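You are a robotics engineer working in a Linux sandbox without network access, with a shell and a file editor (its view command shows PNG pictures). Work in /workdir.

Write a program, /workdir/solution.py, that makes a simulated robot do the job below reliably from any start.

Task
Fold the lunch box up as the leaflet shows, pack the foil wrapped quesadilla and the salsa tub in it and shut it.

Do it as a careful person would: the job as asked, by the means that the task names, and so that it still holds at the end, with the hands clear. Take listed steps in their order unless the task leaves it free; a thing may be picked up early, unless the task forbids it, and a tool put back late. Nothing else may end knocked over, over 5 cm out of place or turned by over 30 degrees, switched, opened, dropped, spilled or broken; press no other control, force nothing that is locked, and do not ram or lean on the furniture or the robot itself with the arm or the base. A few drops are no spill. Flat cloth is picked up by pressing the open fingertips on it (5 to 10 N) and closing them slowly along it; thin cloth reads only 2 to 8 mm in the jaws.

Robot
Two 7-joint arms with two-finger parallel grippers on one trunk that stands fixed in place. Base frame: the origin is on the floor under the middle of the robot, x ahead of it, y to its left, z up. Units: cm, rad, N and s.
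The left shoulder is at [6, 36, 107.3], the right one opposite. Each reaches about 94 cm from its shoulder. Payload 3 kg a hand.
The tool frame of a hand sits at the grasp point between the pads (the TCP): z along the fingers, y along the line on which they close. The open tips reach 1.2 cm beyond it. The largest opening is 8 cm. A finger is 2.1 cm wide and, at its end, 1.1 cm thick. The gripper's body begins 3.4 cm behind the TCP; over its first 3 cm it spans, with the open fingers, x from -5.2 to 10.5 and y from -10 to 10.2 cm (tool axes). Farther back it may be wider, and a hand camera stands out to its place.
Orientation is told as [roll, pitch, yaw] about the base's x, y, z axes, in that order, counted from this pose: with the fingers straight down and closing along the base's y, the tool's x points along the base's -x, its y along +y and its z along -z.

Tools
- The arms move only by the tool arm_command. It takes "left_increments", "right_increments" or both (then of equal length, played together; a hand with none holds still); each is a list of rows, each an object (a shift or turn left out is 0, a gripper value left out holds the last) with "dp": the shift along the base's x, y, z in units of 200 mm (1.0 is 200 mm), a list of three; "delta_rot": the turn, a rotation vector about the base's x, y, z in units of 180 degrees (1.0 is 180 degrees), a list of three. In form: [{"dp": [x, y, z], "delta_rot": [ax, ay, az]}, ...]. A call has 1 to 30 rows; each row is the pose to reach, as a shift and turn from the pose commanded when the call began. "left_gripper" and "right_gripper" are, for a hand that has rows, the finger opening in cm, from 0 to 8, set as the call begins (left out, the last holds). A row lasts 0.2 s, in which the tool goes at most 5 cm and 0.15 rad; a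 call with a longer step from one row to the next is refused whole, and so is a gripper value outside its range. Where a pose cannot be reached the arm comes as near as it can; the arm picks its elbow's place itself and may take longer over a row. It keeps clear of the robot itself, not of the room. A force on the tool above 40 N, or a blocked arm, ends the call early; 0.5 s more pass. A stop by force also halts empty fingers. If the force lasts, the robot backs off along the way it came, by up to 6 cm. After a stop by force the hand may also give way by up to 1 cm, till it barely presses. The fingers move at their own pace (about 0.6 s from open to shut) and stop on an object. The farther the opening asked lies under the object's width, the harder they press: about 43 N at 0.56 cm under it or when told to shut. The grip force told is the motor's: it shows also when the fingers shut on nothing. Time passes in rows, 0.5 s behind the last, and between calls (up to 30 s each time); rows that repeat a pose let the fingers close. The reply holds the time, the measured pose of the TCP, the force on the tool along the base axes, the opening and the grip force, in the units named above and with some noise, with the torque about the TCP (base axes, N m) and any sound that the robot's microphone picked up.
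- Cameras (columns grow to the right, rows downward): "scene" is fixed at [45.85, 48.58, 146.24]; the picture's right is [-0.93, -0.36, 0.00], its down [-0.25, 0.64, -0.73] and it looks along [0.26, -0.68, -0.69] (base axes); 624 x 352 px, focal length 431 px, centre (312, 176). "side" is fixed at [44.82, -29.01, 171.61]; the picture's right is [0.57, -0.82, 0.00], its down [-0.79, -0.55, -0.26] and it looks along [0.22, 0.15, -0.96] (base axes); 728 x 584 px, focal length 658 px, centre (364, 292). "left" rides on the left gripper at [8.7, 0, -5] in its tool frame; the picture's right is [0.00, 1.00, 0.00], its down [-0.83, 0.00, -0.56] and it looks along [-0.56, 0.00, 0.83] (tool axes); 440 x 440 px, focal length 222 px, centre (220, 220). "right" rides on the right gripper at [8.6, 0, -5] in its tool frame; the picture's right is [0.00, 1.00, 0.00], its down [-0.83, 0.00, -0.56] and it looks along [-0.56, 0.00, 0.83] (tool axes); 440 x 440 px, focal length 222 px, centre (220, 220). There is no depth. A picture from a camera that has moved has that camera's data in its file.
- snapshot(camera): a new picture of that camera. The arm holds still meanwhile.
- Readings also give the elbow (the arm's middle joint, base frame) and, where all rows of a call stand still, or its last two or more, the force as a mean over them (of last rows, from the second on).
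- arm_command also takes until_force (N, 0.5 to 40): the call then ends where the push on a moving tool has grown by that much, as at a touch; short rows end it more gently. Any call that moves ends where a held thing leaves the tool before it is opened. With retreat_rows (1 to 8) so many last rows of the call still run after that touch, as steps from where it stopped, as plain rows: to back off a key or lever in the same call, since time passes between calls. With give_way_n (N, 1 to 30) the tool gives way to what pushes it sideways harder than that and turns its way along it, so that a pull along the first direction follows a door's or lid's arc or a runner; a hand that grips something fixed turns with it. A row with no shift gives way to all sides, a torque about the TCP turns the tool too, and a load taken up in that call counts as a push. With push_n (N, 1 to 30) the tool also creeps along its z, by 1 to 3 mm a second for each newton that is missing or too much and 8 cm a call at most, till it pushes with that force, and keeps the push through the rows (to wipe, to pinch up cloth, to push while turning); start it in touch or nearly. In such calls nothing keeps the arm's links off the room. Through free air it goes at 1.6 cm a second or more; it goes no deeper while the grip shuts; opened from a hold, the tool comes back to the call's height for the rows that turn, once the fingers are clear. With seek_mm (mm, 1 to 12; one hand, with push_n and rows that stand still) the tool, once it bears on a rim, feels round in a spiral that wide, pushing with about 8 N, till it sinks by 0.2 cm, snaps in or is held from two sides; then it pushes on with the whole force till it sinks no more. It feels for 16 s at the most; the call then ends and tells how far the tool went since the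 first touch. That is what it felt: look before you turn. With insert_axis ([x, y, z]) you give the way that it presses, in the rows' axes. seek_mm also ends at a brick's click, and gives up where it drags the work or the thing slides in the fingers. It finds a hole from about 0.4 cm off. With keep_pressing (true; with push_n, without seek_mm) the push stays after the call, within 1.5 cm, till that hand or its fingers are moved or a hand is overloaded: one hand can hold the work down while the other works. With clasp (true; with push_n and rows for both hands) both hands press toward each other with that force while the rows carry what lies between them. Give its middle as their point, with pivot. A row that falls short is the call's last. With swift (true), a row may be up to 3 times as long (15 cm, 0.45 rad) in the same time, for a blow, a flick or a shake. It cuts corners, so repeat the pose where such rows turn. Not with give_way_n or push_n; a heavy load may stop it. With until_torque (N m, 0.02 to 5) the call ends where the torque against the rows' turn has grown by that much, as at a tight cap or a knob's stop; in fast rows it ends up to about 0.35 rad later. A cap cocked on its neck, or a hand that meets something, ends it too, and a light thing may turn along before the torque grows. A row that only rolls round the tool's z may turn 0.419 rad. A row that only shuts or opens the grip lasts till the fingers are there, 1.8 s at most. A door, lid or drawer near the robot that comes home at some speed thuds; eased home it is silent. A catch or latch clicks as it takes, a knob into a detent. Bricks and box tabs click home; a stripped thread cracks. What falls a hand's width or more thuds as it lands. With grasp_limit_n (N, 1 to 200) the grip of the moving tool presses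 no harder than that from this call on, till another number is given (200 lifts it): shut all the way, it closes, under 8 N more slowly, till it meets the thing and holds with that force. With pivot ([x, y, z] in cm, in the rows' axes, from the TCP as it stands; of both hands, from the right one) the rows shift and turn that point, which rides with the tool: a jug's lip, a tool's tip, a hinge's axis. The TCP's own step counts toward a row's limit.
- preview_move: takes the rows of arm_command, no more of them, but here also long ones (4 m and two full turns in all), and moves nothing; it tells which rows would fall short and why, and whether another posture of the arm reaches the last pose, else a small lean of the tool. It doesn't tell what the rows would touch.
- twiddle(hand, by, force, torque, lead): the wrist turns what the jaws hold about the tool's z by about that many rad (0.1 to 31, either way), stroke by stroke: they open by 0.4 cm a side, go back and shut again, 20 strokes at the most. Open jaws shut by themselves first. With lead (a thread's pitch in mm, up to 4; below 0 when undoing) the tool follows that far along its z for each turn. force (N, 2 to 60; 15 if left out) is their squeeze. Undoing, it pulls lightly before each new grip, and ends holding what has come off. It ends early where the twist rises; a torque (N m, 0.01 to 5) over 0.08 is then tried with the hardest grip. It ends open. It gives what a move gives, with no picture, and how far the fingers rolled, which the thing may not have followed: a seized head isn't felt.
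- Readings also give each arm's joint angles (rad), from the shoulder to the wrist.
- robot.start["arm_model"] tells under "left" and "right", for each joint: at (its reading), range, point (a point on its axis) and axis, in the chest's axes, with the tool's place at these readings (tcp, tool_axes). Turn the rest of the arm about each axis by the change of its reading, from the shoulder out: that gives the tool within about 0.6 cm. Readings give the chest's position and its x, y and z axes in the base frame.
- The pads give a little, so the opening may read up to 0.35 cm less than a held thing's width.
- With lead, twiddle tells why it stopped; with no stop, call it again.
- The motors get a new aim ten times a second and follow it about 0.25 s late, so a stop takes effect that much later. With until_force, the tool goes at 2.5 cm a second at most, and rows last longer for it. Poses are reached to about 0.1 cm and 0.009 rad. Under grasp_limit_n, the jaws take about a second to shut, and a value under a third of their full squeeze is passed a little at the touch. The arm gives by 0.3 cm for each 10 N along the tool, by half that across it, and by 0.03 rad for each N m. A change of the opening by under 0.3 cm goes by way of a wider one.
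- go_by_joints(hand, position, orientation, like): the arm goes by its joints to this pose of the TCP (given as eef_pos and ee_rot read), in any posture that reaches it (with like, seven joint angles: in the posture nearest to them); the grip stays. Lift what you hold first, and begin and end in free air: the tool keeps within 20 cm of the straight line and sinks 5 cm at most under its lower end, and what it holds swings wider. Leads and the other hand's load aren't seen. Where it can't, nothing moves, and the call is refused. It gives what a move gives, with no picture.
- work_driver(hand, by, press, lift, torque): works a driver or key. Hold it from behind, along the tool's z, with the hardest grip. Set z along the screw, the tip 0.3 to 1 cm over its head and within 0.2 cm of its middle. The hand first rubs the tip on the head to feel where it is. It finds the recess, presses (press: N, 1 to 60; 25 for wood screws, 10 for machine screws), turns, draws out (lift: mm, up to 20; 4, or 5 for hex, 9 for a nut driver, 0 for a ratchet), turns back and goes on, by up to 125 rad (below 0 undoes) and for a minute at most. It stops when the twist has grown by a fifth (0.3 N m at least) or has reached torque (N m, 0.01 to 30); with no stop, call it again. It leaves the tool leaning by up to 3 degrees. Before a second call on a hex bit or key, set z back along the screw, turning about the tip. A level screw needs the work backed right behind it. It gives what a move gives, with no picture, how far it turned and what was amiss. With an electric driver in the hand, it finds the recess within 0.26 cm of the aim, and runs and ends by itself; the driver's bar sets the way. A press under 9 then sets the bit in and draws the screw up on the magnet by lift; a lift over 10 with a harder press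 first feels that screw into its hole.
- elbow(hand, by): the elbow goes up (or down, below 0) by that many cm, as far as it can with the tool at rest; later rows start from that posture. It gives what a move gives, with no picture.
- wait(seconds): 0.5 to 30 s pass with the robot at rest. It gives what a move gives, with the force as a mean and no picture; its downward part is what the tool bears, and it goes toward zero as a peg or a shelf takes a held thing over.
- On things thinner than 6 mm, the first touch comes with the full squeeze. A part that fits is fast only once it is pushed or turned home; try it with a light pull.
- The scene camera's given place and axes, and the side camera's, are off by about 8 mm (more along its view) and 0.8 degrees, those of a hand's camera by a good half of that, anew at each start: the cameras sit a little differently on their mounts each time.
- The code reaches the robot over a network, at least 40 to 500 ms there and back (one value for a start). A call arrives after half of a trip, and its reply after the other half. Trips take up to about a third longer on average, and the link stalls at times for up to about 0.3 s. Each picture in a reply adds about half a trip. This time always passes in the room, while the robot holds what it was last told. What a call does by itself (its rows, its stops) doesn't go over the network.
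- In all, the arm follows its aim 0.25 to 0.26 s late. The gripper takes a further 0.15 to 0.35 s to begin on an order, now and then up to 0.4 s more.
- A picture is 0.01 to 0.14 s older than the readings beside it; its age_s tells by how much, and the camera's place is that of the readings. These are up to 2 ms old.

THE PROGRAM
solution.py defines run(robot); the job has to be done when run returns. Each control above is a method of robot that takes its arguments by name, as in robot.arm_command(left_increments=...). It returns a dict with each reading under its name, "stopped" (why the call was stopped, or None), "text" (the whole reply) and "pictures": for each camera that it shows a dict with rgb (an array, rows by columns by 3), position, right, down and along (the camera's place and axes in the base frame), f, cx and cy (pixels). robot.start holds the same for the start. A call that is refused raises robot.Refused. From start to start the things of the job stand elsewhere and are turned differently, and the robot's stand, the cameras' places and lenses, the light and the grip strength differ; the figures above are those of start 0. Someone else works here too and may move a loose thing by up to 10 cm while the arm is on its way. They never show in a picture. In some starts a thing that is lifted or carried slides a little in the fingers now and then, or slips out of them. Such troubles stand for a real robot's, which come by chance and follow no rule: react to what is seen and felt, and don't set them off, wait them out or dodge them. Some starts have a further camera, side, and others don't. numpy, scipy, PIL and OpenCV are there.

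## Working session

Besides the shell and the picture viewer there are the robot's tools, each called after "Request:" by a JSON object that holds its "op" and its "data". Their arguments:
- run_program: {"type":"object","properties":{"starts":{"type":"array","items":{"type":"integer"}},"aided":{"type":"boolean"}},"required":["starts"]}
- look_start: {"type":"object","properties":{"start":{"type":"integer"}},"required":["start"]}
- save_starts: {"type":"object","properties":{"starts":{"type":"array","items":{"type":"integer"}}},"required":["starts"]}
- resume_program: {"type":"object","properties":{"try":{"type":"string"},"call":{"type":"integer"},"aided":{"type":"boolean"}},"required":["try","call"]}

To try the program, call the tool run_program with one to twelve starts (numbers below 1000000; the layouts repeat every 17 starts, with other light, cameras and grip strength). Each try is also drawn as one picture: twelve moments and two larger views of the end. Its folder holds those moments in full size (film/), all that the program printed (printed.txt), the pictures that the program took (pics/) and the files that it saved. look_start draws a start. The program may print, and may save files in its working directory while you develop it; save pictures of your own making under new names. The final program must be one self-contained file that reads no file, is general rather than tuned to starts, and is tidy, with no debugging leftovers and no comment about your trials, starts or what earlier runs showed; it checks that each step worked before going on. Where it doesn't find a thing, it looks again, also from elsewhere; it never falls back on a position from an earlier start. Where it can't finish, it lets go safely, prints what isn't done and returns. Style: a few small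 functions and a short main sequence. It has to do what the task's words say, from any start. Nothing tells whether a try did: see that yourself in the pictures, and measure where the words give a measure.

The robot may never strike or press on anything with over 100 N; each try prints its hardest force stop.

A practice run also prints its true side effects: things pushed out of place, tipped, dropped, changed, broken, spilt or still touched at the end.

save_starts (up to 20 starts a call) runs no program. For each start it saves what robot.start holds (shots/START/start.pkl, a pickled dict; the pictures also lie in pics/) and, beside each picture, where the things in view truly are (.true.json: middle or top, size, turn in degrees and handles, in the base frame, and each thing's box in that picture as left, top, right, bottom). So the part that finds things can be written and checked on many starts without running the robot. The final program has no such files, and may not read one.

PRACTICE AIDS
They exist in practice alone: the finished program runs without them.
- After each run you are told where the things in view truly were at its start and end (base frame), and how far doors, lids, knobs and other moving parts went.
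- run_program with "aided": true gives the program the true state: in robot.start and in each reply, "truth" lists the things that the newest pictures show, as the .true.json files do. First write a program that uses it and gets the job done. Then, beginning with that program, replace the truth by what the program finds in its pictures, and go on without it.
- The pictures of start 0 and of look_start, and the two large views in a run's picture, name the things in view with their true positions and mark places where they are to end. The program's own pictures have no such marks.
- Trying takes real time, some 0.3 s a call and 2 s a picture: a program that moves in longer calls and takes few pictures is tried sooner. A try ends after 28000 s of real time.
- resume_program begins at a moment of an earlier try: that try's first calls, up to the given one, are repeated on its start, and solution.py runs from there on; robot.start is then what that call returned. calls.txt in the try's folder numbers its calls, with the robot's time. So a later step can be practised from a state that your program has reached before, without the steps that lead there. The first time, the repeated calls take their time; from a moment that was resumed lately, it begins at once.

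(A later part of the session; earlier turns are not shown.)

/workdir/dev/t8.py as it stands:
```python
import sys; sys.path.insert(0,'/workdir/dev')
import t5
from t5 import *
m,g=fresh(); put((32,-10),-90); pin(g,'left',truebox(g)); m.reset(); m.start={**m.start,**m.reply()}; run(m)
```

```bash
cd /workdir && ls dev && cat mk.sh lg.sh
```

```text
common.py
drag.py
e1.py
e10.py
e11.py
e12.py
e13.py
e14.py
e2.py
e3.py
e4.py
e5.py
e6.py
e7.py
e8.py
e9.py
handview.py
kin.py
lib.py
mock.py
model.py
outline.py
q.py
s1.py
s2.py
s3.py
t1.py
t2.py
t3.py
t4.py
t5.py
t6.py
t7.py
t8.py
t9.py
#!/bin/bash
cd /workdir; cat dev/lib.py "$@" > solution.py; python3 -m py_compile solution.py
#!/bin/bash
cd /workdir; d=$(ls -d runs/* | tail -${1:-1}); for x in $d; do echo $x; cat $x/log.txt; done
```

```bash
cd /workdir && cat dev/lib.py
```

```text
import numpy as np, cv2, pickle
from scipy.spatial.transform import Rotation as Rot
from scipy.optimize import least_squares
np.set_printoptions(precision=2, suppress=True, linewidth=200)
LOG = open('log.txt', 'w')
def say(*a): print(*a, file=LOG, flush=True)
DOWN = np.diag([-1., 1., -1.])
def rot(axis, deg):
    a = np.asarray(axis, float); return Rot.from_rotvec(a/np.linalg.norm(a)*np.radians(deg)).as_matrix()
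X, Y, Z = np.eye(3)
class Halt(Exception): pass
class Rig:
    def __init__(s, robot):
        s.robot = robot; s.r = robot.start; s.cmd = {}; s.n = 0; s.truth = {}
        for h in ('left', 'right'): s.cmd[h] = s.meas(h)
        s.note(s.r)
    def note(s, r):
        t = r.get('truth')
        if t:
            if isinstance(t, dict): t = t.get('things', t)
            for x in t: s.truth[x['name']] = x
            s.fresh = {x['name'] for x in t}
    def meas(s, h):
        return np.array(s.r[h+'_eef_pos'], float), Rot.from_euler('xyz', s.r[h+'_ee_rot']).as_matrix() @ DOWN
    def force(s, h): return np.array(s.r[h+'_contact_force'])
    def rows(s, paths, step=4.5, turn=0.14):
        hands = list(paths); n = max(len(p) for p in paths.values())
        cur = {h: s.cmd[h] for h in hands}; out = {h: [] for h in hands}
        for i in range(n):
            nxt = {h: paths[h][min(i, len(paths[h])-1)] for h in hands}
            rv = {h: Rot.from_matrix(nxt[h][1] @ cur[h][1].T).as_rotvec() for h in hands}
            k = int(np.ceil(max(1, *[max(np.linalg.norm(nxt[h][0]-cur[h][0])/step, np.linalg.norm(rv[h])/turn) for h in hands])))
            for j in range(1, k+1):
                for h in hands:
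                    out[h].append((cur[h][0]+(nxt[h][0]-cur[h][0])*j/k, Rot.from_rotvec(rv[h]*j/k).as_matrix() @ cur[h][1]))
            cur = nxt
        return out
    def move(s, left=None, right=None, step=4.5, turn=0.14, grip=None, soft=False, **kw):
        paths = {h: ([p] if isinstance(p, tuple) else p) for h, p in (('left', left), ('right', right)) if p is not None}
        rows = s.rows(paths, step, turn); n = len(next(iter(rows.values())))
        for i in range(0, n, 30):
            a = dict(kw)
            for h in rows:
                p0, R0 = s.cmd[h]
                a[h+'_increments'] = [dict(dp=((p-p0)/20).tolist(), delta_rot=(Rot.from_matrix(R @ R0.T).as_rotvec()/np.pi).tolist()) for p, R in rows[h][i:i+30]]
                if grip is not None and i == 0:
                    g = grip.get(h) if isinstance(grip, dict) else grip
                    if g is not None: a[h+'_gripper'] = g
            s.r = s.robot.arm_command(**a); s.n += 1; s.note(s.r)
            for h in rows: s.cmd[h] = rows[h][i:i+30][-1]
            extra = [l for l in s.r['text'].split('\n') if ':' not in l[:22] and not l.startswith(('left_', 'right_', 'stops so far')) and 'joints allow' not in l and l]
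            if extra and not s.r['stopped']: say('   NOTE', ' '.join(extra)[:400])
            for h in ('left', 'right'):
                off = np.linalg.norm(s.meas(h)[0]-s.cmd[h][0])
                if s.r['stopped'] or (h in rows and ('push_n' in kw or 'give_way_n' in kw or extra)):
                    if h in rows and extra and not s.r['stopped']: say('   short by', s.meas(h)[0]-s.cmd[h][0], 'q', np.array(s.r[h+'_joint angles']))
                    s.cmd[h] = s.meas(h)
            bad = any('out of reach' in l for l in extra) or s.r['stopped']
            if s.r['stopped']: say('   STOP', s.r['stopped'][:160])
            if bad and not soft: s.log('HALT'); raise Halt
            if bad: return False
        return True
    def log(s, tag='', hands='lr', B=None):
        o = f'[{s.n}] {tag}:'
        f = lambda v, n=2: ' '.join(f'{x:.{n}f}' for x in v)
        for h in ('left', 'right'):
            if h[0] not in hands: continue
            p, R = s.meas(h); F = s.force(h); d = p-s.cmd[h][0]
            e = np.degrees(np.linalg.norm(Rot.from_matrix(R @ s.cmd[h][1].T).as_rotvec()))
            if B: p, F, d = B.local(p), B.R.T @ F, B.R.T @ d
            o += f' {h[0]}[{f(p)}] F[{f(F,1)}] g{s.r[h+"_finger_gap"]:.2f}' + (f' e[{f(d)}] {e:.1f}d' if np.linalg.norm(d) > .15 or e > 1 else '')
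        for h in ('left', 'right'):
            q = s.r[h+'_joint angles']
            if abs(q[4]) > 1.6 or q[5] < -.4: o += f' q{h[0]}[{f(q,1)}]'
        say(o + s.astr())
    def astr(s):
        if not s.truth: return ''
        ab = lambda n: ''.join(w[0] for w in n[10:].split()).upper() if n != 'lunch box lid' else 'LID'
        b = s.truth['lunch box']
        return ' | ' + ' '.join(f"{ab(n)}={t['now']:.0f}{'' if n in s.fresh else '?'}" for n, t in sorted(s.truth.items()) if 'now' in t and abs(t['now']) > 0.5) + f" @{b['centre'][0]},{b['centre'][1]},{b['yaw']:.0f}" + (f" tilt{b['tilt']}" if b['tilt'] else '')
    def snap(s, cam, name=None):
        r = s.robot.snapshot(camera=cam); s.n += 1; s.note(r); p = r['pictures'][cam]
        if name: pickle.dump(p, open(name+'.pkl', 'wb'))
        return p
class Box:
    def __init__(s, c, yaw, z=74.0, k=1):
        s.o = np.array([c[0], c[1], z]); s.R = rot(Z, yaw) @ np.diag([k, 1, 1]); s.yaw = yaw; s.k = k
    def side(s, k): return Box(s.o, s.yaw, s.o[2], k)
    def moved(s, u, v): return Box(s.o+s.R @ [u, v, 0], s.yaw, s.o[2], s.k)
    def pose(s, p, R, tip=(0, 0, 1.2)):
        Rw = s.R @ R
        return s.o + s.R @ np.asarray(p, float) - Rw @ np.asarray(tip, float), Rw @ np.diag([1, s.k, 1])
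    def local(s, p): return s.R.T @ (np.asarray(p) - s.o)
def hand(cam, lean=0., roll=0.):
    """box-frame orientation; cam: azimuth (deg) of the camera side; lean>0: wrist leans away from the camera side"""
    return rot(Z, cam+180) @ rot(Y, lean) @ rot(X, roll) @ DOWN
def truebox(g):
    t = g.truth['lunch box']; return Box(t['centre'], t['yaw'])
def hold(g, h, n=4, **kw): return g.move(**{h: [g.cmd[h]]*n}, **kw)
def shift(g, h, d, **kw): return g.move(**{h: (g.cmd[h][0]+np.asarray(d, float), g.cmd[h][1])}, **kw)

def sind(a): return np.sin(np.radians(a))
def cosd(a): return np.cos(np.radians(a))
class Crease:
    """2-D frame across a crease: s outward along the table, w up."""
    def __init__(s, B, at, out, cam):
        s.B = B; s.at = np.array([at[0], at[1], 0.]); s.e = np.array([out[0], out[1], 0.]); s.R0 = hand(cam)
        s.k = np.sign(s.R0[:, 1] @ s.e)
    def pose(s, x, w, tilt, side=0., depth=1.2):
        """the tool point (side outward, depth along the fingers) at (x, w); tilt>0: wrist leans inward"""
        return s.B.pose(s.at+s.e*x+Z*w, rot(np.cross(s.e, Z), tilt) @ s.R0, (0, s.k*side, depth))
DN = [0, 0, -1]
def info(g, h, C):
    p, R = g.meas(h); e = C.B.R @ C.e
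    say('     tilt %.2f' % np.degrees(np.arcsin(R[:, 2] @ e)), 'torque %.2f' % (np.array(g.r[h+'_wrist_torque']) @ np.cross(e, Z)), 'gf', g.r[h+'_grasp_force'], 't', g.r['time_s'])
def lowest(R, gap=0.):
    """how far the fingertips reach below the TCP"""
    return -1.2*R[2, 2]+0.9*abs(R[2, 0])+(gap/2+1.1)*abs(R[2, 1])
def stand(B, u, v, w, R, gap=0.):
    """pose with the middle of the tips over (u, v) and their lowest point at w"""
    p, Rw = B.pose((u, v, 0), R); p[2] = B.o[2]+w+lowest(Rw, gap); return p, Rw
def sync(g, h): g.cmd[h] = g.meas(h)
def exact(g, h, pose, tol=0.07, **kw):
    g.move(**{h: pose}, **kw); pose = pose[-1] if isinstance(pose, list) else pose
    if np.linalg.norm(g.meas(h)[0]-pose[0]) > tol: sync(g, h); g.move(**{h: pose})
def nudge(g, h, d, n=3):
    p, R = g.cmd[h]; return g.move(**{h: [(p+d, R)]*n})
def press(g, h, P=20, above=0.5):
    """from just above the card: down, then as deep as gives P, with no push sideways"""
    shift(g, h, -Z*(above+P/50), step=0.2)
    for i in range(3):
        e = g.force(h)-Z*P
        if np.abs(e).max() < 2.2: break
        nudge(g, h, np.clip(e/[50, 50, 32], -.4, .4))
def pad_on(g, h, C, r, tilt=-4):
    """the outer pad down on the table and against the edge"""
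    w = 0.03-1.1*sind(tilt)
    exact(g, h, [C.pose(r+0.7, 3, tilt, 4), C.pose(r+0.7, w+0.2, tilt, 4)], grip=8)
    exact(g, h, [C.pose(r+0.6, w, tilt, 4), C.pose(r-0.4, w, tilt, 4)], step=0.3)
def pad_bear(g, h, C, N=5):
    e = C.B.R @ C.e
    for i in range(4):
        F = g.force(h) @ e if i else 0
        if F > N-1.5: return True
        nudge(g, h, -e*(N-F)/25, 4)
    return False
def arc(g, h, C, r, angles, bow=0.35, roll=lambda a: 0):
    """carry the pad's edge on a circle about the crease, from where it bears"""
    p, R = g.cmd[h]; e = C.B.R @ C.e; T = np.array([0, C.k*4, 1.2]); q = p+R @ T; path = []
    for a in angles:
        rr = r-bow*min(1, a/12); R1 = rot(np.cross(e, Z), roll(a)) @ R
        path.append((q+e*(rr*cosd(a)-r)+Z*rr*sind(a)-R1 @ (T-[0, 0, np.clip((a-20)/30, 0, 1)]), R1))
    return path
def preview(g, **paths):
    a = {}
    for h, rows in paths.items():
        p0, R0 = g.cmd[h]
        a[h+'_increments'] = [dict(dp=((p-p0)/20).tolist(), delta_rot=(Rot.from_matrix(R @ R0.T).as_rotvec()/np.pi).tolist()) for p, R in rows]
    return g.robot.preview_move(**a)['text']
def feasible(g, L, Rr):
    """each hand comes in from its own side"""
    t = preview(g, left=[(L[0]+[0, 20, 8], L[1]), (L[0]+[0, 20, 8], L[1]), L], right=[(Rr[0]+[0, -10, 8], Rr[1]), Rr, Rr])
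    return t

def chain(g, h, q):
    """tool place, tool axes, Jacobian and elbow for these joint angles"""
    m = g.robot.start['arm_model'][h]; R = np.eye(3); t = np.array(g.robot.start['chest position'], float); A = []; P = []
    for a, p, d in zip(np.array(m['axis']), np.array(m['point']), q-m['at']):
        A.append(R @ a); P.append(R @ p+t); r = rot(a, np.degrees(d)); t = t+R @ (p-r @ p); R = R @ r
    tcp = R @ m['tcp']+t; A = np.array(A)
    return tcp, R @ np.array(m['tool_axes']).T, np.c_[np.cross(A, tcp-P), 20*A].T, P[3]
def posture(g, h, pose, inward=0.):
    """joint angles for a pose with the elbow up, or that many cm toward the other arm"""
    p, R = pose; k = 1 if h == 'left' else -1; lo, hi = np.array(g.robot.start['arm_model'][h]['range']).T
    az = np.arctan2(p[1]-36*k, p[0]-6); q7 = (k*(np.arctan2(R[1, 0], R[0, 0])-az)+np.pi+3.93) % (2*np.pi)-3.93
    q0 = np.array([-k*az, .3, 0, 2.2, 0, .6, q7]); side = k*np.array([np.sin(az), -np.cos(az), 0])
    def cost(q):
        tcp, axes, _, elbow = chain(g, h, q)
        return np.r_[tcp-p, 20*Rot.from_matrix(axes @ R.T).as_rotvec(), .2*((elbow-[6, 36*k, 0]) @ side-inward), .05*(q-q0)]
    return least_squares(cost, np.clip(q0, lo+.1, hi-.1), bounds=(lo+.05, hi-.05), xtol=1e-4, ftol=1e-4).x
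def joints_to(g, h, pose, inward=0.):
    like = posture(g, h, pose, inward)
    g.r = g.robot.go_by_joints(hand=h, position=pose[0].tolist(), orientation=Rot.from_matrix(pose[1] @ DOWN).as_euler('xyz').tolist(), like=like.tolist())
    g.n += 1; g.note(g.r); sync(g, h)
    if g.r['stopped'] or np.abs(like-g.r[h+'_joint angles']).max() > .2: say('   J', h, np.array(g.r[h+'_joint angles']), 'like', like, g.r['stopped'])
def margin(g, h, pose, d):
    """how far this pose can be shifted along d before the robot objects"""
    rows = [(pose[0]+np.asarray(d, float)*k, pose[1]) for k in range(0, 12)]
    t = preview(g, **{h: rows}); i = t.find('row'); say('   margin', t[i:i+130].replace('\n', ' ') if 'short' in t else 'all ok')
def fly(g, h, pose, inward=0., up=12, grip=None):
    """up, by joints to above the pose, and down to it"""
    top = pose[0][2]+up; p, R = g.cmd[h]
    if p[2] < top-.5: g.move(**{h: (np.r_[p[:2], top], R)})
    joints_to(g, h, (np.r_[pose[0][:2], top], pose[1]), inward)
    if up or grip is not None: g.move(**{h: pose}, grip=grip)
```

```bash
cd /workdir && cat dev/s2.py dev/s3.py dev/e14.py dev/drag.py
```

```text
def pad_path(C, L, gap, steps):
    """steps: (flap angle, outward roll, overlap, bite)"""
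    out = []
    for a, ro, o, bite in steps:
        r = L-bite
        if a < 90-ro: x, w = r*cosd(a)+.15*sind(a)-o*sind(ro), .15+r*sind(a)-.15*cosd(a)-o*cosd(ro)
        else: x, w = (r-o)*cosd(a)+.15*sind(a), .15+(r-o)*sind(a)-.15*cosd(a)
        out.append(C.pose(x, w, -ro, gap/2))
    return out
def wall_grip(B, u, fold, tilt=0., depth=2.2, cam=180, lean=None):
    lean = LEAN if lean is None else lean
    """closed fingers on the front wall; the floor may be tipped up about the back crease"""
    c = np.array([u, 5.27-10.54*cosd(tilt), .15+10.54*sind(tilt)]); a = fold+tilt
    return B.pose(c+(4.93-depth)*np.array([0, -cosd(a), sind(a)]), rot(X, 90-a) @ hand(cam, lean))
def reseat(g, h, pose):
    g.move(**{h: [pose]*2}, grip=1.0); exact(g, h, pose); g.move(**{h: [pose]*2}, grip=0)
U0, LEAN, IN = -6.1, -8, -7
def front_up(g, ro=17, G=7, L=4.93):
    B = truebox(g); C = Crease(B, (U0, -5.27), (0, -1), 180); C.R0 = hand(180, LEAN); H = hand(0, -6)
    fly(g, 'left', C.pose(L+1.5, 4, -ro, G/2), IN, 6, G); fly(g, 'right', stand(B, 6, 5.8, 4, H), -7, 4, 8)
    exact(g, 'right', stand(B, 6, 5.8, 0.8, H))
    exact(g, 'left', pad_path(C, L, G, [(0, ro, 1.2, -1.5), (0, ro, 1.2, -.6), (0, ro, 1.2, .4)]), step=0.5)
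    press(g, 'right', 26); g.log('held', B=B)
    B = B.moved(0, .5); C = Crease(B, (U0, -5.27), (0, -1), 180); C.R0 = hand(180, LEAN)
    g.move(left=pad_path(C, L, G, [(a, ro, np.interp(a, (25, 60), (1.2, 2.2)), np.interp(a, (0, 12, 40), (0, .2, .1))) for a in (3, 7, 12, 18, 25, 32, 39, 46, 53, 60, 67)]), step=1.0); g.log('up', B=B)
    for gap in (4.5, 2, 0):
        g.move(left=pad_path(C, L, max(gap, .3), [(69, ro, 2.2, 0)]), grip=gap)
    g.log('gripped', B=B); return B
def tip_floor(g, B):
    H = hand(270, 30)
    shift(g, 'right', Z*1.6, step=.5); g.move(right=[stand(B, 11.4, 12, 3, hand(0)), stand(B, 11.4, 12, 3, H), stand(B, 11.4, 7.8, 1.5, H)])
    exact(g, 'right', stand(B, 11.4, 7.8, .8, H)); press(g, 'right', 14)
    g.move(left=[wall_grip(B, U0, 69-t, t) for t in range(0, 69, 4)], step=1.5); g.log('tipped', B=B)
    g.move(left=[wall_grip(B, U0, 69-t, t) for t in range(60, 19, -5)], step=1.5)
    shift(g, 'right', Z*1.6, step=.5); g.move(right=[stand(B, 11.4, 10, 8, H), stand(B, 11.4, 20, 14, H)])
    g.move(left=[wall_grip(B, U0, a, t) for a, t in ((65, 5), (80, 2.5), (88, 2))]); reseat(g, 'left', wall_grip(B, U0, 90)); g.log('seated', B=B)
    g.move(left=[wall_grip(B, U0, a) for a in (95, 100, 105, 110, 114, 118)], step=1.5); g.log('swung', B=B)
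    g.move(left=[wall_grip(B, U0, a) for a in range(112, 71, -8)]); let_go(g, 'left')
def carry(g, h, d):
    p, R = g.cmd[h]; g.move(**{h: [(p+Z*.3, R), (p+d+Z*.3, R), (p+d, R)]}, step=2.5)
def let_go(g, h, up=6, gap=2.5):
    g.move(**{h: [g.cmd[h]]*2}, grip=gap); shift(g, h, -g.cmd[h][1][:, 2]*up)
def pin(g, h, B, P=20, inward=0):
    H = hand(180, -8)
    fly(g, h, stand(B, -17, 0, 4, H), inward, 7, 6); exact(g, h, stand(B, -17, 0, .8, H)); press(g, h, P)
def tip_arc(B, v0, k, u, steps, H):
    """closed fingertips over the crease at v0 whose flap lies toward k; steps: (angle, radius)"""
    return [B.pose((u, v0+k*(r*cosd(a)+.15*sind(a)), .15+r*sind(a)-.15*cosd(a)), H, (-k*np.sign(H[1, 0]), 0, 1.2)) for a, r in steps]
def lid_over(g, B, u=3.5):
    H = hand(270, 20)
    def edge(a, o, back=0):
        return B.pose(np.array([u, 5.27+back+19.7*cosd(a), .15+19.7*sind(a)])+o*H[:, 2], H, (-np.sign(H[1, 0]), 0, 1.2))
    a0 = int(g.truth['lunch box back wall']['now'])
    o0 = min(4, 19.7*sind(a0)-1.5); ov = lambda a: np.interp(a, (a0, 70), (o0, 2))
    fly(g, 'right', edge(a0, -3, 1.5), 0, 5, 0); g.move(right=edge(a0, o0, 1.5))
    g.move(right=[edge(a, ov(a)) for a in range(a0, 56, 5)], step=2.5); g.log('lid 55', B=B)
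    g.move(right=[edge(a, ov(a)) for a in range(60, 71, 5)], step=2.5); g.log('lid 70', B=B)
    rad = lambda a: np.interp(a, (75, 110, 140), (17.7, 16, 12))
    g.move(right=tip_arc(B, 5.27, 1, u, [(a, rad(a)) for a in range(75, 141, 5)], H), step=2.5); g.log('lid 140', B=B)
    g.move(right=tip_arc(B, 5.27, 1, u, [(146, 12)], H), step=.5); g.log('lid 147', B=B)
    g.move(right=tip_arc(B, 5.27, 1, u, [(a, rad(a)) for a in range(140, 64, -5)]+[(65, 23)], H), step=3); g.log('lid free', B=B)

def unpin(g, h): shift(g, h, Z*1.6, step=.5); shift(g, h, Z*9)
def take_wall(g, h, B, lean, u=-5.3, inward=0):
    """B is mirrored so that this hand is on its left"""
    P = lambda a, d=2.2: wall_grip(B, u, a, depth=d, lean=lean)
    d = B.R @ [0, -1.2, 0]; Q = lambda depth: (P(88, depth)[0]+d, P(88)[1])
    fly(g, h, Q(-1), inward, 2, 6); g.move(**{h: Q(2.2)}, step=2)
    g.move(**{h: [P(88)]*2}, grip=3); g.move(**{h: [P(88)]*2}, grip=0); g.log('taken', B=B)
def to_work(g, T):
    B = truebox(g); fly(g, 'right', (np.array([50, -32, 98.]), rot(Z, -90) @ hand(0)), 6, 0); take_wall(g, 'left', B, -4, inward=-7)
    P = lambda b, z: (lambda p, R: (p+Z*z, R))(*wall_grip(b, -5.3, 88, lean=-4))
    g.move(left=[P(B, .4), P(T, .4)], step=2.5); g.move(left=P(T, 0), step=.3); let_go(g, 'left'); g.log('carried', B=T)
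def ear_frame(s, wall, a):
    R = rot(X, s*wall); c = np.array([8, s*5.27, .15]); return c, R @ rot(-Y, a)
def ear_pose(B, s, wall, a, r, z, H, gap):
    c, R = ear_frame(s, wall, a); n = R[:, 2]; q = c+R @ [r, s*z, -.15]
    V = np.array([(x, 0 if gap else y*(1.1+.41*d), -d) for x in (-1, 1) for y in (-1, 1) for d in (0, 2)]) @ H.T
    return B.pose(q-n*(V @ n).max(), H, (0, -np.sign(H[:, 1] @ n)*gap/2, 1.2))
def ears(g, h, B, top=135, inward=0):
    def back(a, G=7):
        H = hand(-np.interp(a, (0, 85), (0, 85)), -np.interp(a, (0, 60, 110), (29, 17, 5)), np.interp(a, (0, 60, 110), (5, 10, 18)))
        return ear_pose(B, 1, 72+10*cosd(a)*(a > 0), a, np.interp(a, (0, 40, 80, 100), (4.1, 3.6, 3.6, 3.9)), 2.2, H, G)
    p, R = back(-18); fly(g, h, (p+B.R @ [8, 0, 10], R), inward, 0, 7)
    g.move(**{h: [(p+B.R @ [5, 0, 3], R), (p+B.R @ [3, 0, 0], R), (p, R)]}, step=3); g.log('behind', B=B)
    g.move(**{h: [back(a) for a in range(-10, 51, 10)]}, step=1.2); g.log('back 50', B=B)
    g.move(**{h: [back(52, 7), back(54, 6), back(56, 4.5)]+[back(a, 4) for a in range(60, 91, 10)]}, step=1.2, grip=4); g.log('back 90', B=B)
    g.move(**{h: [back(a, 4) for a in range(100, top+1, 5)]}, step=1.2); g.log('back top', B=B)
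    p, R = back(70, 4); g.move(**{h: [back(a, 4) for a in range(130, 69, -10)]+[(p+B.R @ [1, -1, 6], R)]}, step=2); g.log('back free', B=B)
    H = hand(270, 5, 20); front = lambda a: ear_pose(B, -1, 76+10*cosd(a)*(a > 0), a, 3.2, 2.0, H, 0)
    p, R = front(0); p = p+B.R @ [0, -1.2, 0]
    g.move(**{h: [(p+Z*6, R), (p, R)]+[front(a) for a in range(0, 51, 10)]}, grip=0, step=1.5); g.log('front 50', B=B)
    g.move(**{h: [front(a) for a in range(60, 91, 10)]}, step=1.2); g.log('front 90', B=B)
    g.move(**{h: [front(a) for a in range(100, top+1, 5)]}, step=1.2); g.log('front top', B=B)
    p, R = front(70); g.move(**{h: [front(a) for a in range(130, 69, -10)]+[(p+Z*6, R)]}, step=2); g.log('front free', B=B)

def front_over(g, h, B, inward=-3):
    H = hand(270, -10); arc = lambda A: tip_arc(B, -5.27, -1, 6, [(a, np.interp(a, (60, 90), (3.4, 3.8))) for a in A], H)
    p, R = arc([60])[0]; p = p+B.R @ [0, -1.8, 0]; fly(g, h, (p, R), inward, 5, 0)
    g.move(**{h: arc(range(60, 133, 6))}, step=1.2); g.log('over', B=B)
    g.move(**{h: arc([141])}, step=.3); g.log('over more', B=B)
    g.move(**{h: arc(range(130, 69, -10))+[(p+B.R @ [3, 0, 5], R), (p+B.R @ [10, 0, 9], R)]}, step=2); g.log('over free', B=B)
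def against(B, q, n, H, gap=0., reach=1.5):
    """the finger on the -n side of the hand touches the plane through q from the n side"""
    k = -np.sign(H[:, 1] @ n) if gap else 0
    V = np.array([(x, y*(1.1+.41*d) if y*k >= 0 else 0, -d) for x in (-1, 1) for y in (-1, 1) for d in (0, reach)]) @ H.T
    return B.pose(q+n*(-V @ n).max(), H, (0, k*gap/2, 1.2))
HU, HL = -5.2, -27
def grip_at(B, fold=82, depth=2.2): return wall_grip(B, HU, fold, depth=depth, lean=HL)
def to_work(g, T):
    B = truebox(g); fly(g, 'right', (np.array([50, -32, 98.]), rot(Z, -90) @ hand(0)), 6, 0)
    P = lambda b, a, d=2.2, z=0: (lambda p, R: (p+Z*z, R))(*wall_grip(b, HU, a, depth=d, lean=-4))
    fly(g, 'left', P(B, 76, -1), -7, 2, 6); g.move(left=P(B, 76), step=2)
    g.move(left=[P(B, 76)]*2, grip=3); g.move(left=[P(B, 76)]*2, grip=0); g.log('taken', B=B)
    g.move(left=[P(B, 80, z=.4), P(T, 82, z=.4)], step=2.5); g.move(left=P(T, 82), step=.3)
    g.move(left=[g.cmd['left']]*2, grip=.9); exact(g, 'left', grip_at(T)); g.move(left=[grip_at(T)]*2, grip=0); g.log('carried', B=T)
def hand_over(g, h, o, B, inward):
    """B is mirrored so that the new holder h is on its left"""
    fly(g, h, grip_at(B, depth=-1), inward, 3, 2.5); exact(g, h, grip_at(B), step=2); g.move(**{h: [grip_at(B)]*2}, grip=0); g.log('both', B=B)
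    let_go(g, o); g.log('over', B=B)
def ear_at(s, wall, a, r, z):
    c, R = ear_frame(s, wall, a); return c+R @ [r, s*z, -.15], -R[:, 2]
def front_ear(g, h, B, inward, top=145):
    H = hand(-20, -22); at = lambda a: against(B, *ear_at(-1, 82, a, 3.3, 2.2), H, reach=2)
    p, R = at(0); fly(g, h, (p-B.R @ Y*1.2, R), inward, 5, 0)
    g.move(**{h: [at(a) for a in range(0, 91, 10)]}, step=1.5); g.log('front 90', B=B)
    g.move(**{h: [at(a) for a in range(97, top+1, 6)]}, step=1.2); g.log('front top', B=B)
    p, R = at(70); g.move(**{h: [at(a) for a in range(130, 69, -10)]+[(p-R[:, 2]*6, R)]}, step=2); g.log('front free', B=B)
def back_pose(B, a, G):
    H = hand(-np.interp(a, (0, 85), (0, 85)), -np.interp(a, (0, 60, 110), (29, 17, 5)), np.interp(a, (0, 60, 110), (5, 12, 25)))
    return against(B, *ear_at(1, 70+10*cosd(a)*(a > 0), a, np.interp(a, (0, 40, 80, 100), (4.1, 3.6, 3.6, 3.9)), 2.2), H, G, 2)
def back_ear(g, h, B, top=145):
    back = lambda a, G=2.5: back_pose(B, a, G)
    p, R = back(-18, 7); g.move(**{h: [(p+B.R @ [6, -3, 6], R), (p+B.R @ [5, 0, 3], R), (p+B.R @ [3, 0, 0], R), (p, R)]}, step=3, grip=7); g.log('behind', B=B)
    g.move(**{h: [back(a, 7) for a in range(-10, 51, 10)]}, step=1.2); g.log('back 50', B=B)
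    g.move(**{h: [back(52, 7), back(54, 5.5), back(56, 3.5)]+[back(a) for a in range(60, 91, 10)]}, step=1.2, grip=2.5); g.log('back 90', B=B)
    g.move(**{h: [back(a) for a in range(97, top+1, 6)]}, step=1.2); g.log('back top', B=B)
    p, R = back(70); g.move(**{h: [back(a) for a in range(130, 69, -10)]+[(p+B.R @ [2, -1, 6], R)]}, step=2); g.log('back free', B=B)
def side_up(g, h, o, B, inward):
    def grip(f):
        p, R = grip_at(B, 78); return p+Z*3.5*f, B.R @ rot(-Y, 8*f) @ B.R.T @ R
    g.move(**{o: [grip(0), grip(1)]}, step=1); g.log('lifted', B=B)
    H0 = hand(0, -28); v = -3
    edge = lambda u, z, over: B.pose(np.array([u, v, z])+over*H0[:, 2], H0, (-np.sign(H0[0, 0]), 0, 1.2))
    arc = lambda a, over: edge(8.33+10.75*cosd(a), .15+10.75*sind(a), over)
    fly(g, h, edge(21, 6.3, -2), inward, 3, 0); g.move(**{h: [edge(21, 6.3, 3.5), edge(19.7, 6.3, 3.5)]}, step=2)
    F = np.linspace(0, 1, 8)
    g.move(**{h: [edge(19.5-2.9*f**1.5, 6.3+.8*f, 3.3) for f in F], o: [grip(1-f) for f in F]}, step=.7); g.log('level', B=B)
    g.move(**{h: [arc(a, np.interp(a, (40, 70), (3.3, 2))) for a in range(45, 71, 5)]}, step=1.5); g.log('flap 70', B=B)
    out = lambda a: (np.array([8.33+9*cosd(a)+.15*sind(a), -1.5, .15+9*sind(a)-.15*cosd(a)]), np.array([sind(a), 0, -cosd(a)]))
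    H = lambda f: hand(-90*f, -28*(1-f), 20*f); F = np.linspace(0, 1, 13)
    g.move(**{h: [against(B, *out(72+16*f), H(f)) for f in F]}); g.move(**{o: grip_at(B, 90)}, turn=.05); g.log('flap 88', B=B)
def roll_over(g, h, B):
    H = hand(270, 0, 20); v = -1.5
    at = lambda b, r, c: (np.array([c[0]-r*sind(b)+.15*cosd(b), v, c[1]+r*cosd(b)+.15*sind(b)]), np.array([cosd(b), 0, sind(b)]))
    g.move(**{h: [against(B, *at(b, 3.9, (8.2, 5.5)), H) for b in range(0, 51, 10)]}, step=1); g.log('b 50', B=B)
    k = -np.sign(H[0, 1]); pad = lambda u, z, gap, ro=18: B.pose((u, 0, z), hand(270, 0, ro), (0, k*gap/2, 1.2))
    g.move(**{h: [pad(6.2, 7.6, G) for G in (0, 2, 4, 5.5)]+[pad(5.6, 6.8, 5.5, 12), pad(5.2, 5.8, 5.5, 7)]}, grip=5.5, step=1.2); g.log('b 85', B=B)
    g.move(**{h: pad(5, 4.4, 5.5, 6)}, step=.5); g.log('b 105', B=B)
    g.move(**{h: [pad(5, 4.4, 3.7, 6)]*2+[pad(5, 2.8, 3.7, 6)]}, grip=3.7, step=.5); g.log('b 135', B=B)
    g.move(**{h: [pad(6.2, 2.2, 2.4, 6)]*2}, grip=2.4, step=.5); g.log('b 155', B=B)
    g.move(**{h: [pad(7.62, 1.9, 1, 5)]*2}, grip=0, step=.5, grasp_limit_n=15); g.log('pinch', B=B)
    g.move(**{h: [pad(7.62, 1.3, 1, 5)]}, step=.2); g.log('down', B=B)
    g.move(**{h: [pad(7.62, .7, 1, 5)]}, step=.2); g.log('down', B=B)
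    g.move(**{h: [g.cmd[h]]*3}, grip=0, grasp_limit_n=200); g.log('hard', B=B)
def run(robot):
    g = Rig(robot)
    try:
        unpin(g, 'left'); B = Box((50, -10), -90); to_work(g, B); M = B.side(-1)
        front_ear(g, 'right', B, -2); back_ear(g, 'right', B)
        hand_over(g, 'right', 'left', M, -1)
        front_ear(g, 'left', M, -10); back_ear(g, 'left', M); g.log('ears done')
        side_up(g, 'left', 'right', M, -10); roll_over(g, 'left', M)
    except Halt: say([l for l in g.r['text'].split('\n') if 'lean' in l])
def wrap(a): return (a+180) % 360-180
PAIRS = [((-10.3, 7.5), (10.3, 7.5))]
def drag(g, B, T, P=7, gain=1.25):
    a = np.clip(wrap(T.yaw-B.yaw)*gain, -70, 70)
    az = lambda p: B.yaw+np.degrees(np.arctan2(p[0][1]-p[1][1], p[0][0]-p[1][0]))
    pair = min([p[::k] for p in PAIRS for k in (1, -1)], key=lambda p: abs(wrap(az(p)-90+a/2)))
    c = np.array([0, 4., 0]); c0 = B.o+B.R @ c; d = (T.o+T.R @ c-c0)*gain
    def at(f, w):
        Bf = Box(c0+d*f-rot(Z, B.yaw+a*f) @ c, B.yaw+a*f)
        return {h: Bf.pose((*p, w), hand(az(pair)-B.yaw+k)) for h, p, k in zip(('left', 'right'), pair, (0, 180))}
    g.move(**at(0, 6), grip=0); g.move(**at(0, 0.7), step=2)
    g.move(**{h: [g.cmd[h]]*5 for h in g.cmd}, push_n=P)
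    w = {h: g.cmd[h][0][2]-at(0, 0)[h][0][2] for h in g.cmd}
    g.move(**{h: [at(f, w[h])[h] for f in np.linspace(0, 1, 8)[1:]] for h in g.cmd}, step=1.0, soft=True); g.log(f'dragged {a:.0f} {d}')
    while g.meas('left')[0][2] < 78: g.move(**{h: [(g.cmd[h][0]+Z*d, g.cmd[h][1]) for d in (.2, .5, 1.5, 6)] for h in g.cmd}, soft=True)
def place(g, T):
    for i in range(6):
        B = truebox(g)
        if abs(wrap(T.yaw-B.yaw)) < 4 and np.linalg.norm(T.o-B.o) < 1.5: break
        drag(g, B, T)
```

```bash
cd /workdir && sed -i "s/front_ear(g, 'right', B, -2)/front_ear(g, 'right', B, 2)/" dev/e14.py && ./mk.sh dev/drag.py dev/s2.py dev/s3.py dev/e14.py && python3 dev/t8.py s2.py s3.py e14.py 2>&1 | tail -40; ls runs | tail -3; ls; ls start0/pics
```

```text
    taken 19.2 fork fork | y -51.7 | lim 0.23 l 4 | err 0 | v 0.39
    b 50 2.1 hand fork | y -42.0 | lim 0.53 r 4 | err 0 | v 0.02
    b 85 2.8 hand fork | y -42.0 | lim 0.53 r 4 | err 0 | v 0.19
    b 135 3.8 hand l7 | y -42.0 | lim 0.53 r 4 | err 0 | v 0.01
055_start14
056_start14
057_start14
__pycache__
dev
lg.sh
mk.sh
pics
runs
shots
solution.py
start0
000_left.json
000_left.png
000_right.json
000_right.png
000_scene.json
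000_scene.png
000_side.json
000_side.png
```

Request:
{"op": "resume_program", "data": {"try": "052_start14", "call": 61, "aided": true}}

```text
start 14: the program ran to its end; ended at 231 s after 58 calls; force stops 1, the hardest at 42 N; side effects: lunch front is still touched; lunch left side is still touched; lunch left inner is still touched; picture: runs/058_start14/film.png
truly, at the start (base frame, cm): lunch box middle [46.8, -7.0, 74.1], turned -74.0 degrees; foil wrapped quesadilla middle [40.9, -37.6, 74.8], turned -6.0 degrees; lunch box inside top [47.2, -6.9, 74.3], turned -74.0 degrees; salsa tub middle [51.3, -33.1, 75.0], turned -116.0 degrees; lunch box left wall top middle [43.0, 6.3, 74.1], turned to 0.0 degrees (shut 90.0, open 0.0); lunch box left outer wall middle [43.8, 3.5, 74.1], turned to -0.0 degrees (shut 90.0, open 0.0); lunch box left inner wall middle [42.2, 9.0, 74.1], turned to 0.0 degrees (shut 90.0, open 0.0); lunch box left front ear middle [36.6, 0.8, 74.1], turned to -0.0 degrees (shut 90.0, open 0.0); lunch box right inner wall middle [51.4, -22.9, 74.1], turned to 0.0 degrees (shut 90.0, open 0.0); lunch box left back ear middle [51.3, 5.0, 74.1], turned to 0.0 degrees (shut 90.0, open 0.0); lunch box right wall top middle [50.7, -20.2, 74.1], turned to 0.0 degrees (shut 90.0, open 0.0); lunch box right front ear middle [42.3, -19.0, 74.1], turned to -0.0 degrees (shut 90.0, open 0.0); lunch box front wall middle [39.4, -9.1, 74.1], turned to 0.0 degrees (shut 90.0, open 0.0); green lid middle [41.8, 21.2, 75.2], turned 90.0 degrees; lunch box right outer wall middle [49.9, -17.4, 74.1], turned to -0.0 degrees (shut 90.0, open 0.0); lunch box back wall middle [54.3, -4.8, 74.1], turned to -0.0 degrees (shut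 90.0, open 0.0)
truly, at the end (base frame, cm): lunch box middle [50.2, -9.6, 74.1], turned -90.0 degrees; foil wrapped quesadilla middle [40.9, -37.6, 74.8], turned -6.0 degrees; lunch box inside top [50.6, -9.6, 74.3], turned -90.0 degrees; salsa tub middle [51.3, -33.1, 75.0], turned -116.0 degrees; lunch box left inner wall middle [50.2, -3.2, 77.9], turned to 106.9 degrees (shut 90.0, open 0.0); lunch box left wall top middle [50.2, -1.4, 79.5], turned to 33.5 degrees (shut 90.0, open 0.0); lunch box left outer wall middle [50.2, -1.2, 76.7], turned to 88.8 degrees (shut 90.0, open 0.0); lunch box left front ear middle [47.2, -1.6, 76.6], turned to 89.4 degrees (shut 90.0, open 0.0); lunch box right front ear middle [47.0, -18.1, 76.6], turned to 77.5 degrees (shut 90.0, open 0.0); lunch box left back ear middle [54.5, -1.6, 77.3], turned to 88.9 degrees (shut 90.0, open 0.0); lunch box front wall middle [44.9, -9.6, 76.7], turned to 89.2 degrees (shut 90.0, open 0.0); lunch box right outer wall middle [50.1, -20.5, 74.2], turned to 0.9 degrees (shut 90.0, open 0.0); lunch box back wall middle [56.5, -9.7, 76.5], turned to 64.9 degrees (shut 90.0, open 0.0); lunch box right back ear middle [54.4, -18.4, 77.2], turned to 70.2 degrees (shut 90.0, open 0.0); lunch box right wall top middle [50.1, -23.4, 74.2], turned to 1.2 degrees (shut 90.0, open 0.0); lunch box left lid wing middle [59.9, -0.7, 83.5], turned to 0.1 degrees (shut 90.0, open 0.0)
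truly, parts that move: lunch box left wall top turns from 90 (shut) to 0 (open) degrees: 0 at the start, -0.2 to 67.1 on the way, 33.5 at the end; lunch box left outer wall turns from 90 (shut) to 0 (open) degrees: -0 at the start, -0.1 to 90.5 on the way, 88.8 at the end; lunch box left inner wall turns from 90 (shut) to 0 (open) degrees: 0 at the start, 0 to 107.6 on the way, 106.9 at the end; lunch box left front ear turns from 90 (shut) to 0 (open) degrees: -0 at the start, -0 to 148.1 on the way, 89.4 at the end; lunch box right inner wall turns from 90 (shut) to 0 (open) degrees: 0 at the start, 0 to 0.9 on the way, 0.9 at the end; lunch box left back ear turns from 90 (shut) to 0 (open) degrees: 0 at the start, -1 to 145.9 on the way, 88.9 at the end; lunch box right wall top turns from 90 (shut) to 0 (open) degrees: 0 at the start, 0 to 1.3 on the way, 1.2 at the end; lunch box right front ear turns from 90 (shut) to 0 (open) degrees: -0 at the start, -0 to 151.8 on the way, 77.5 at the end
```

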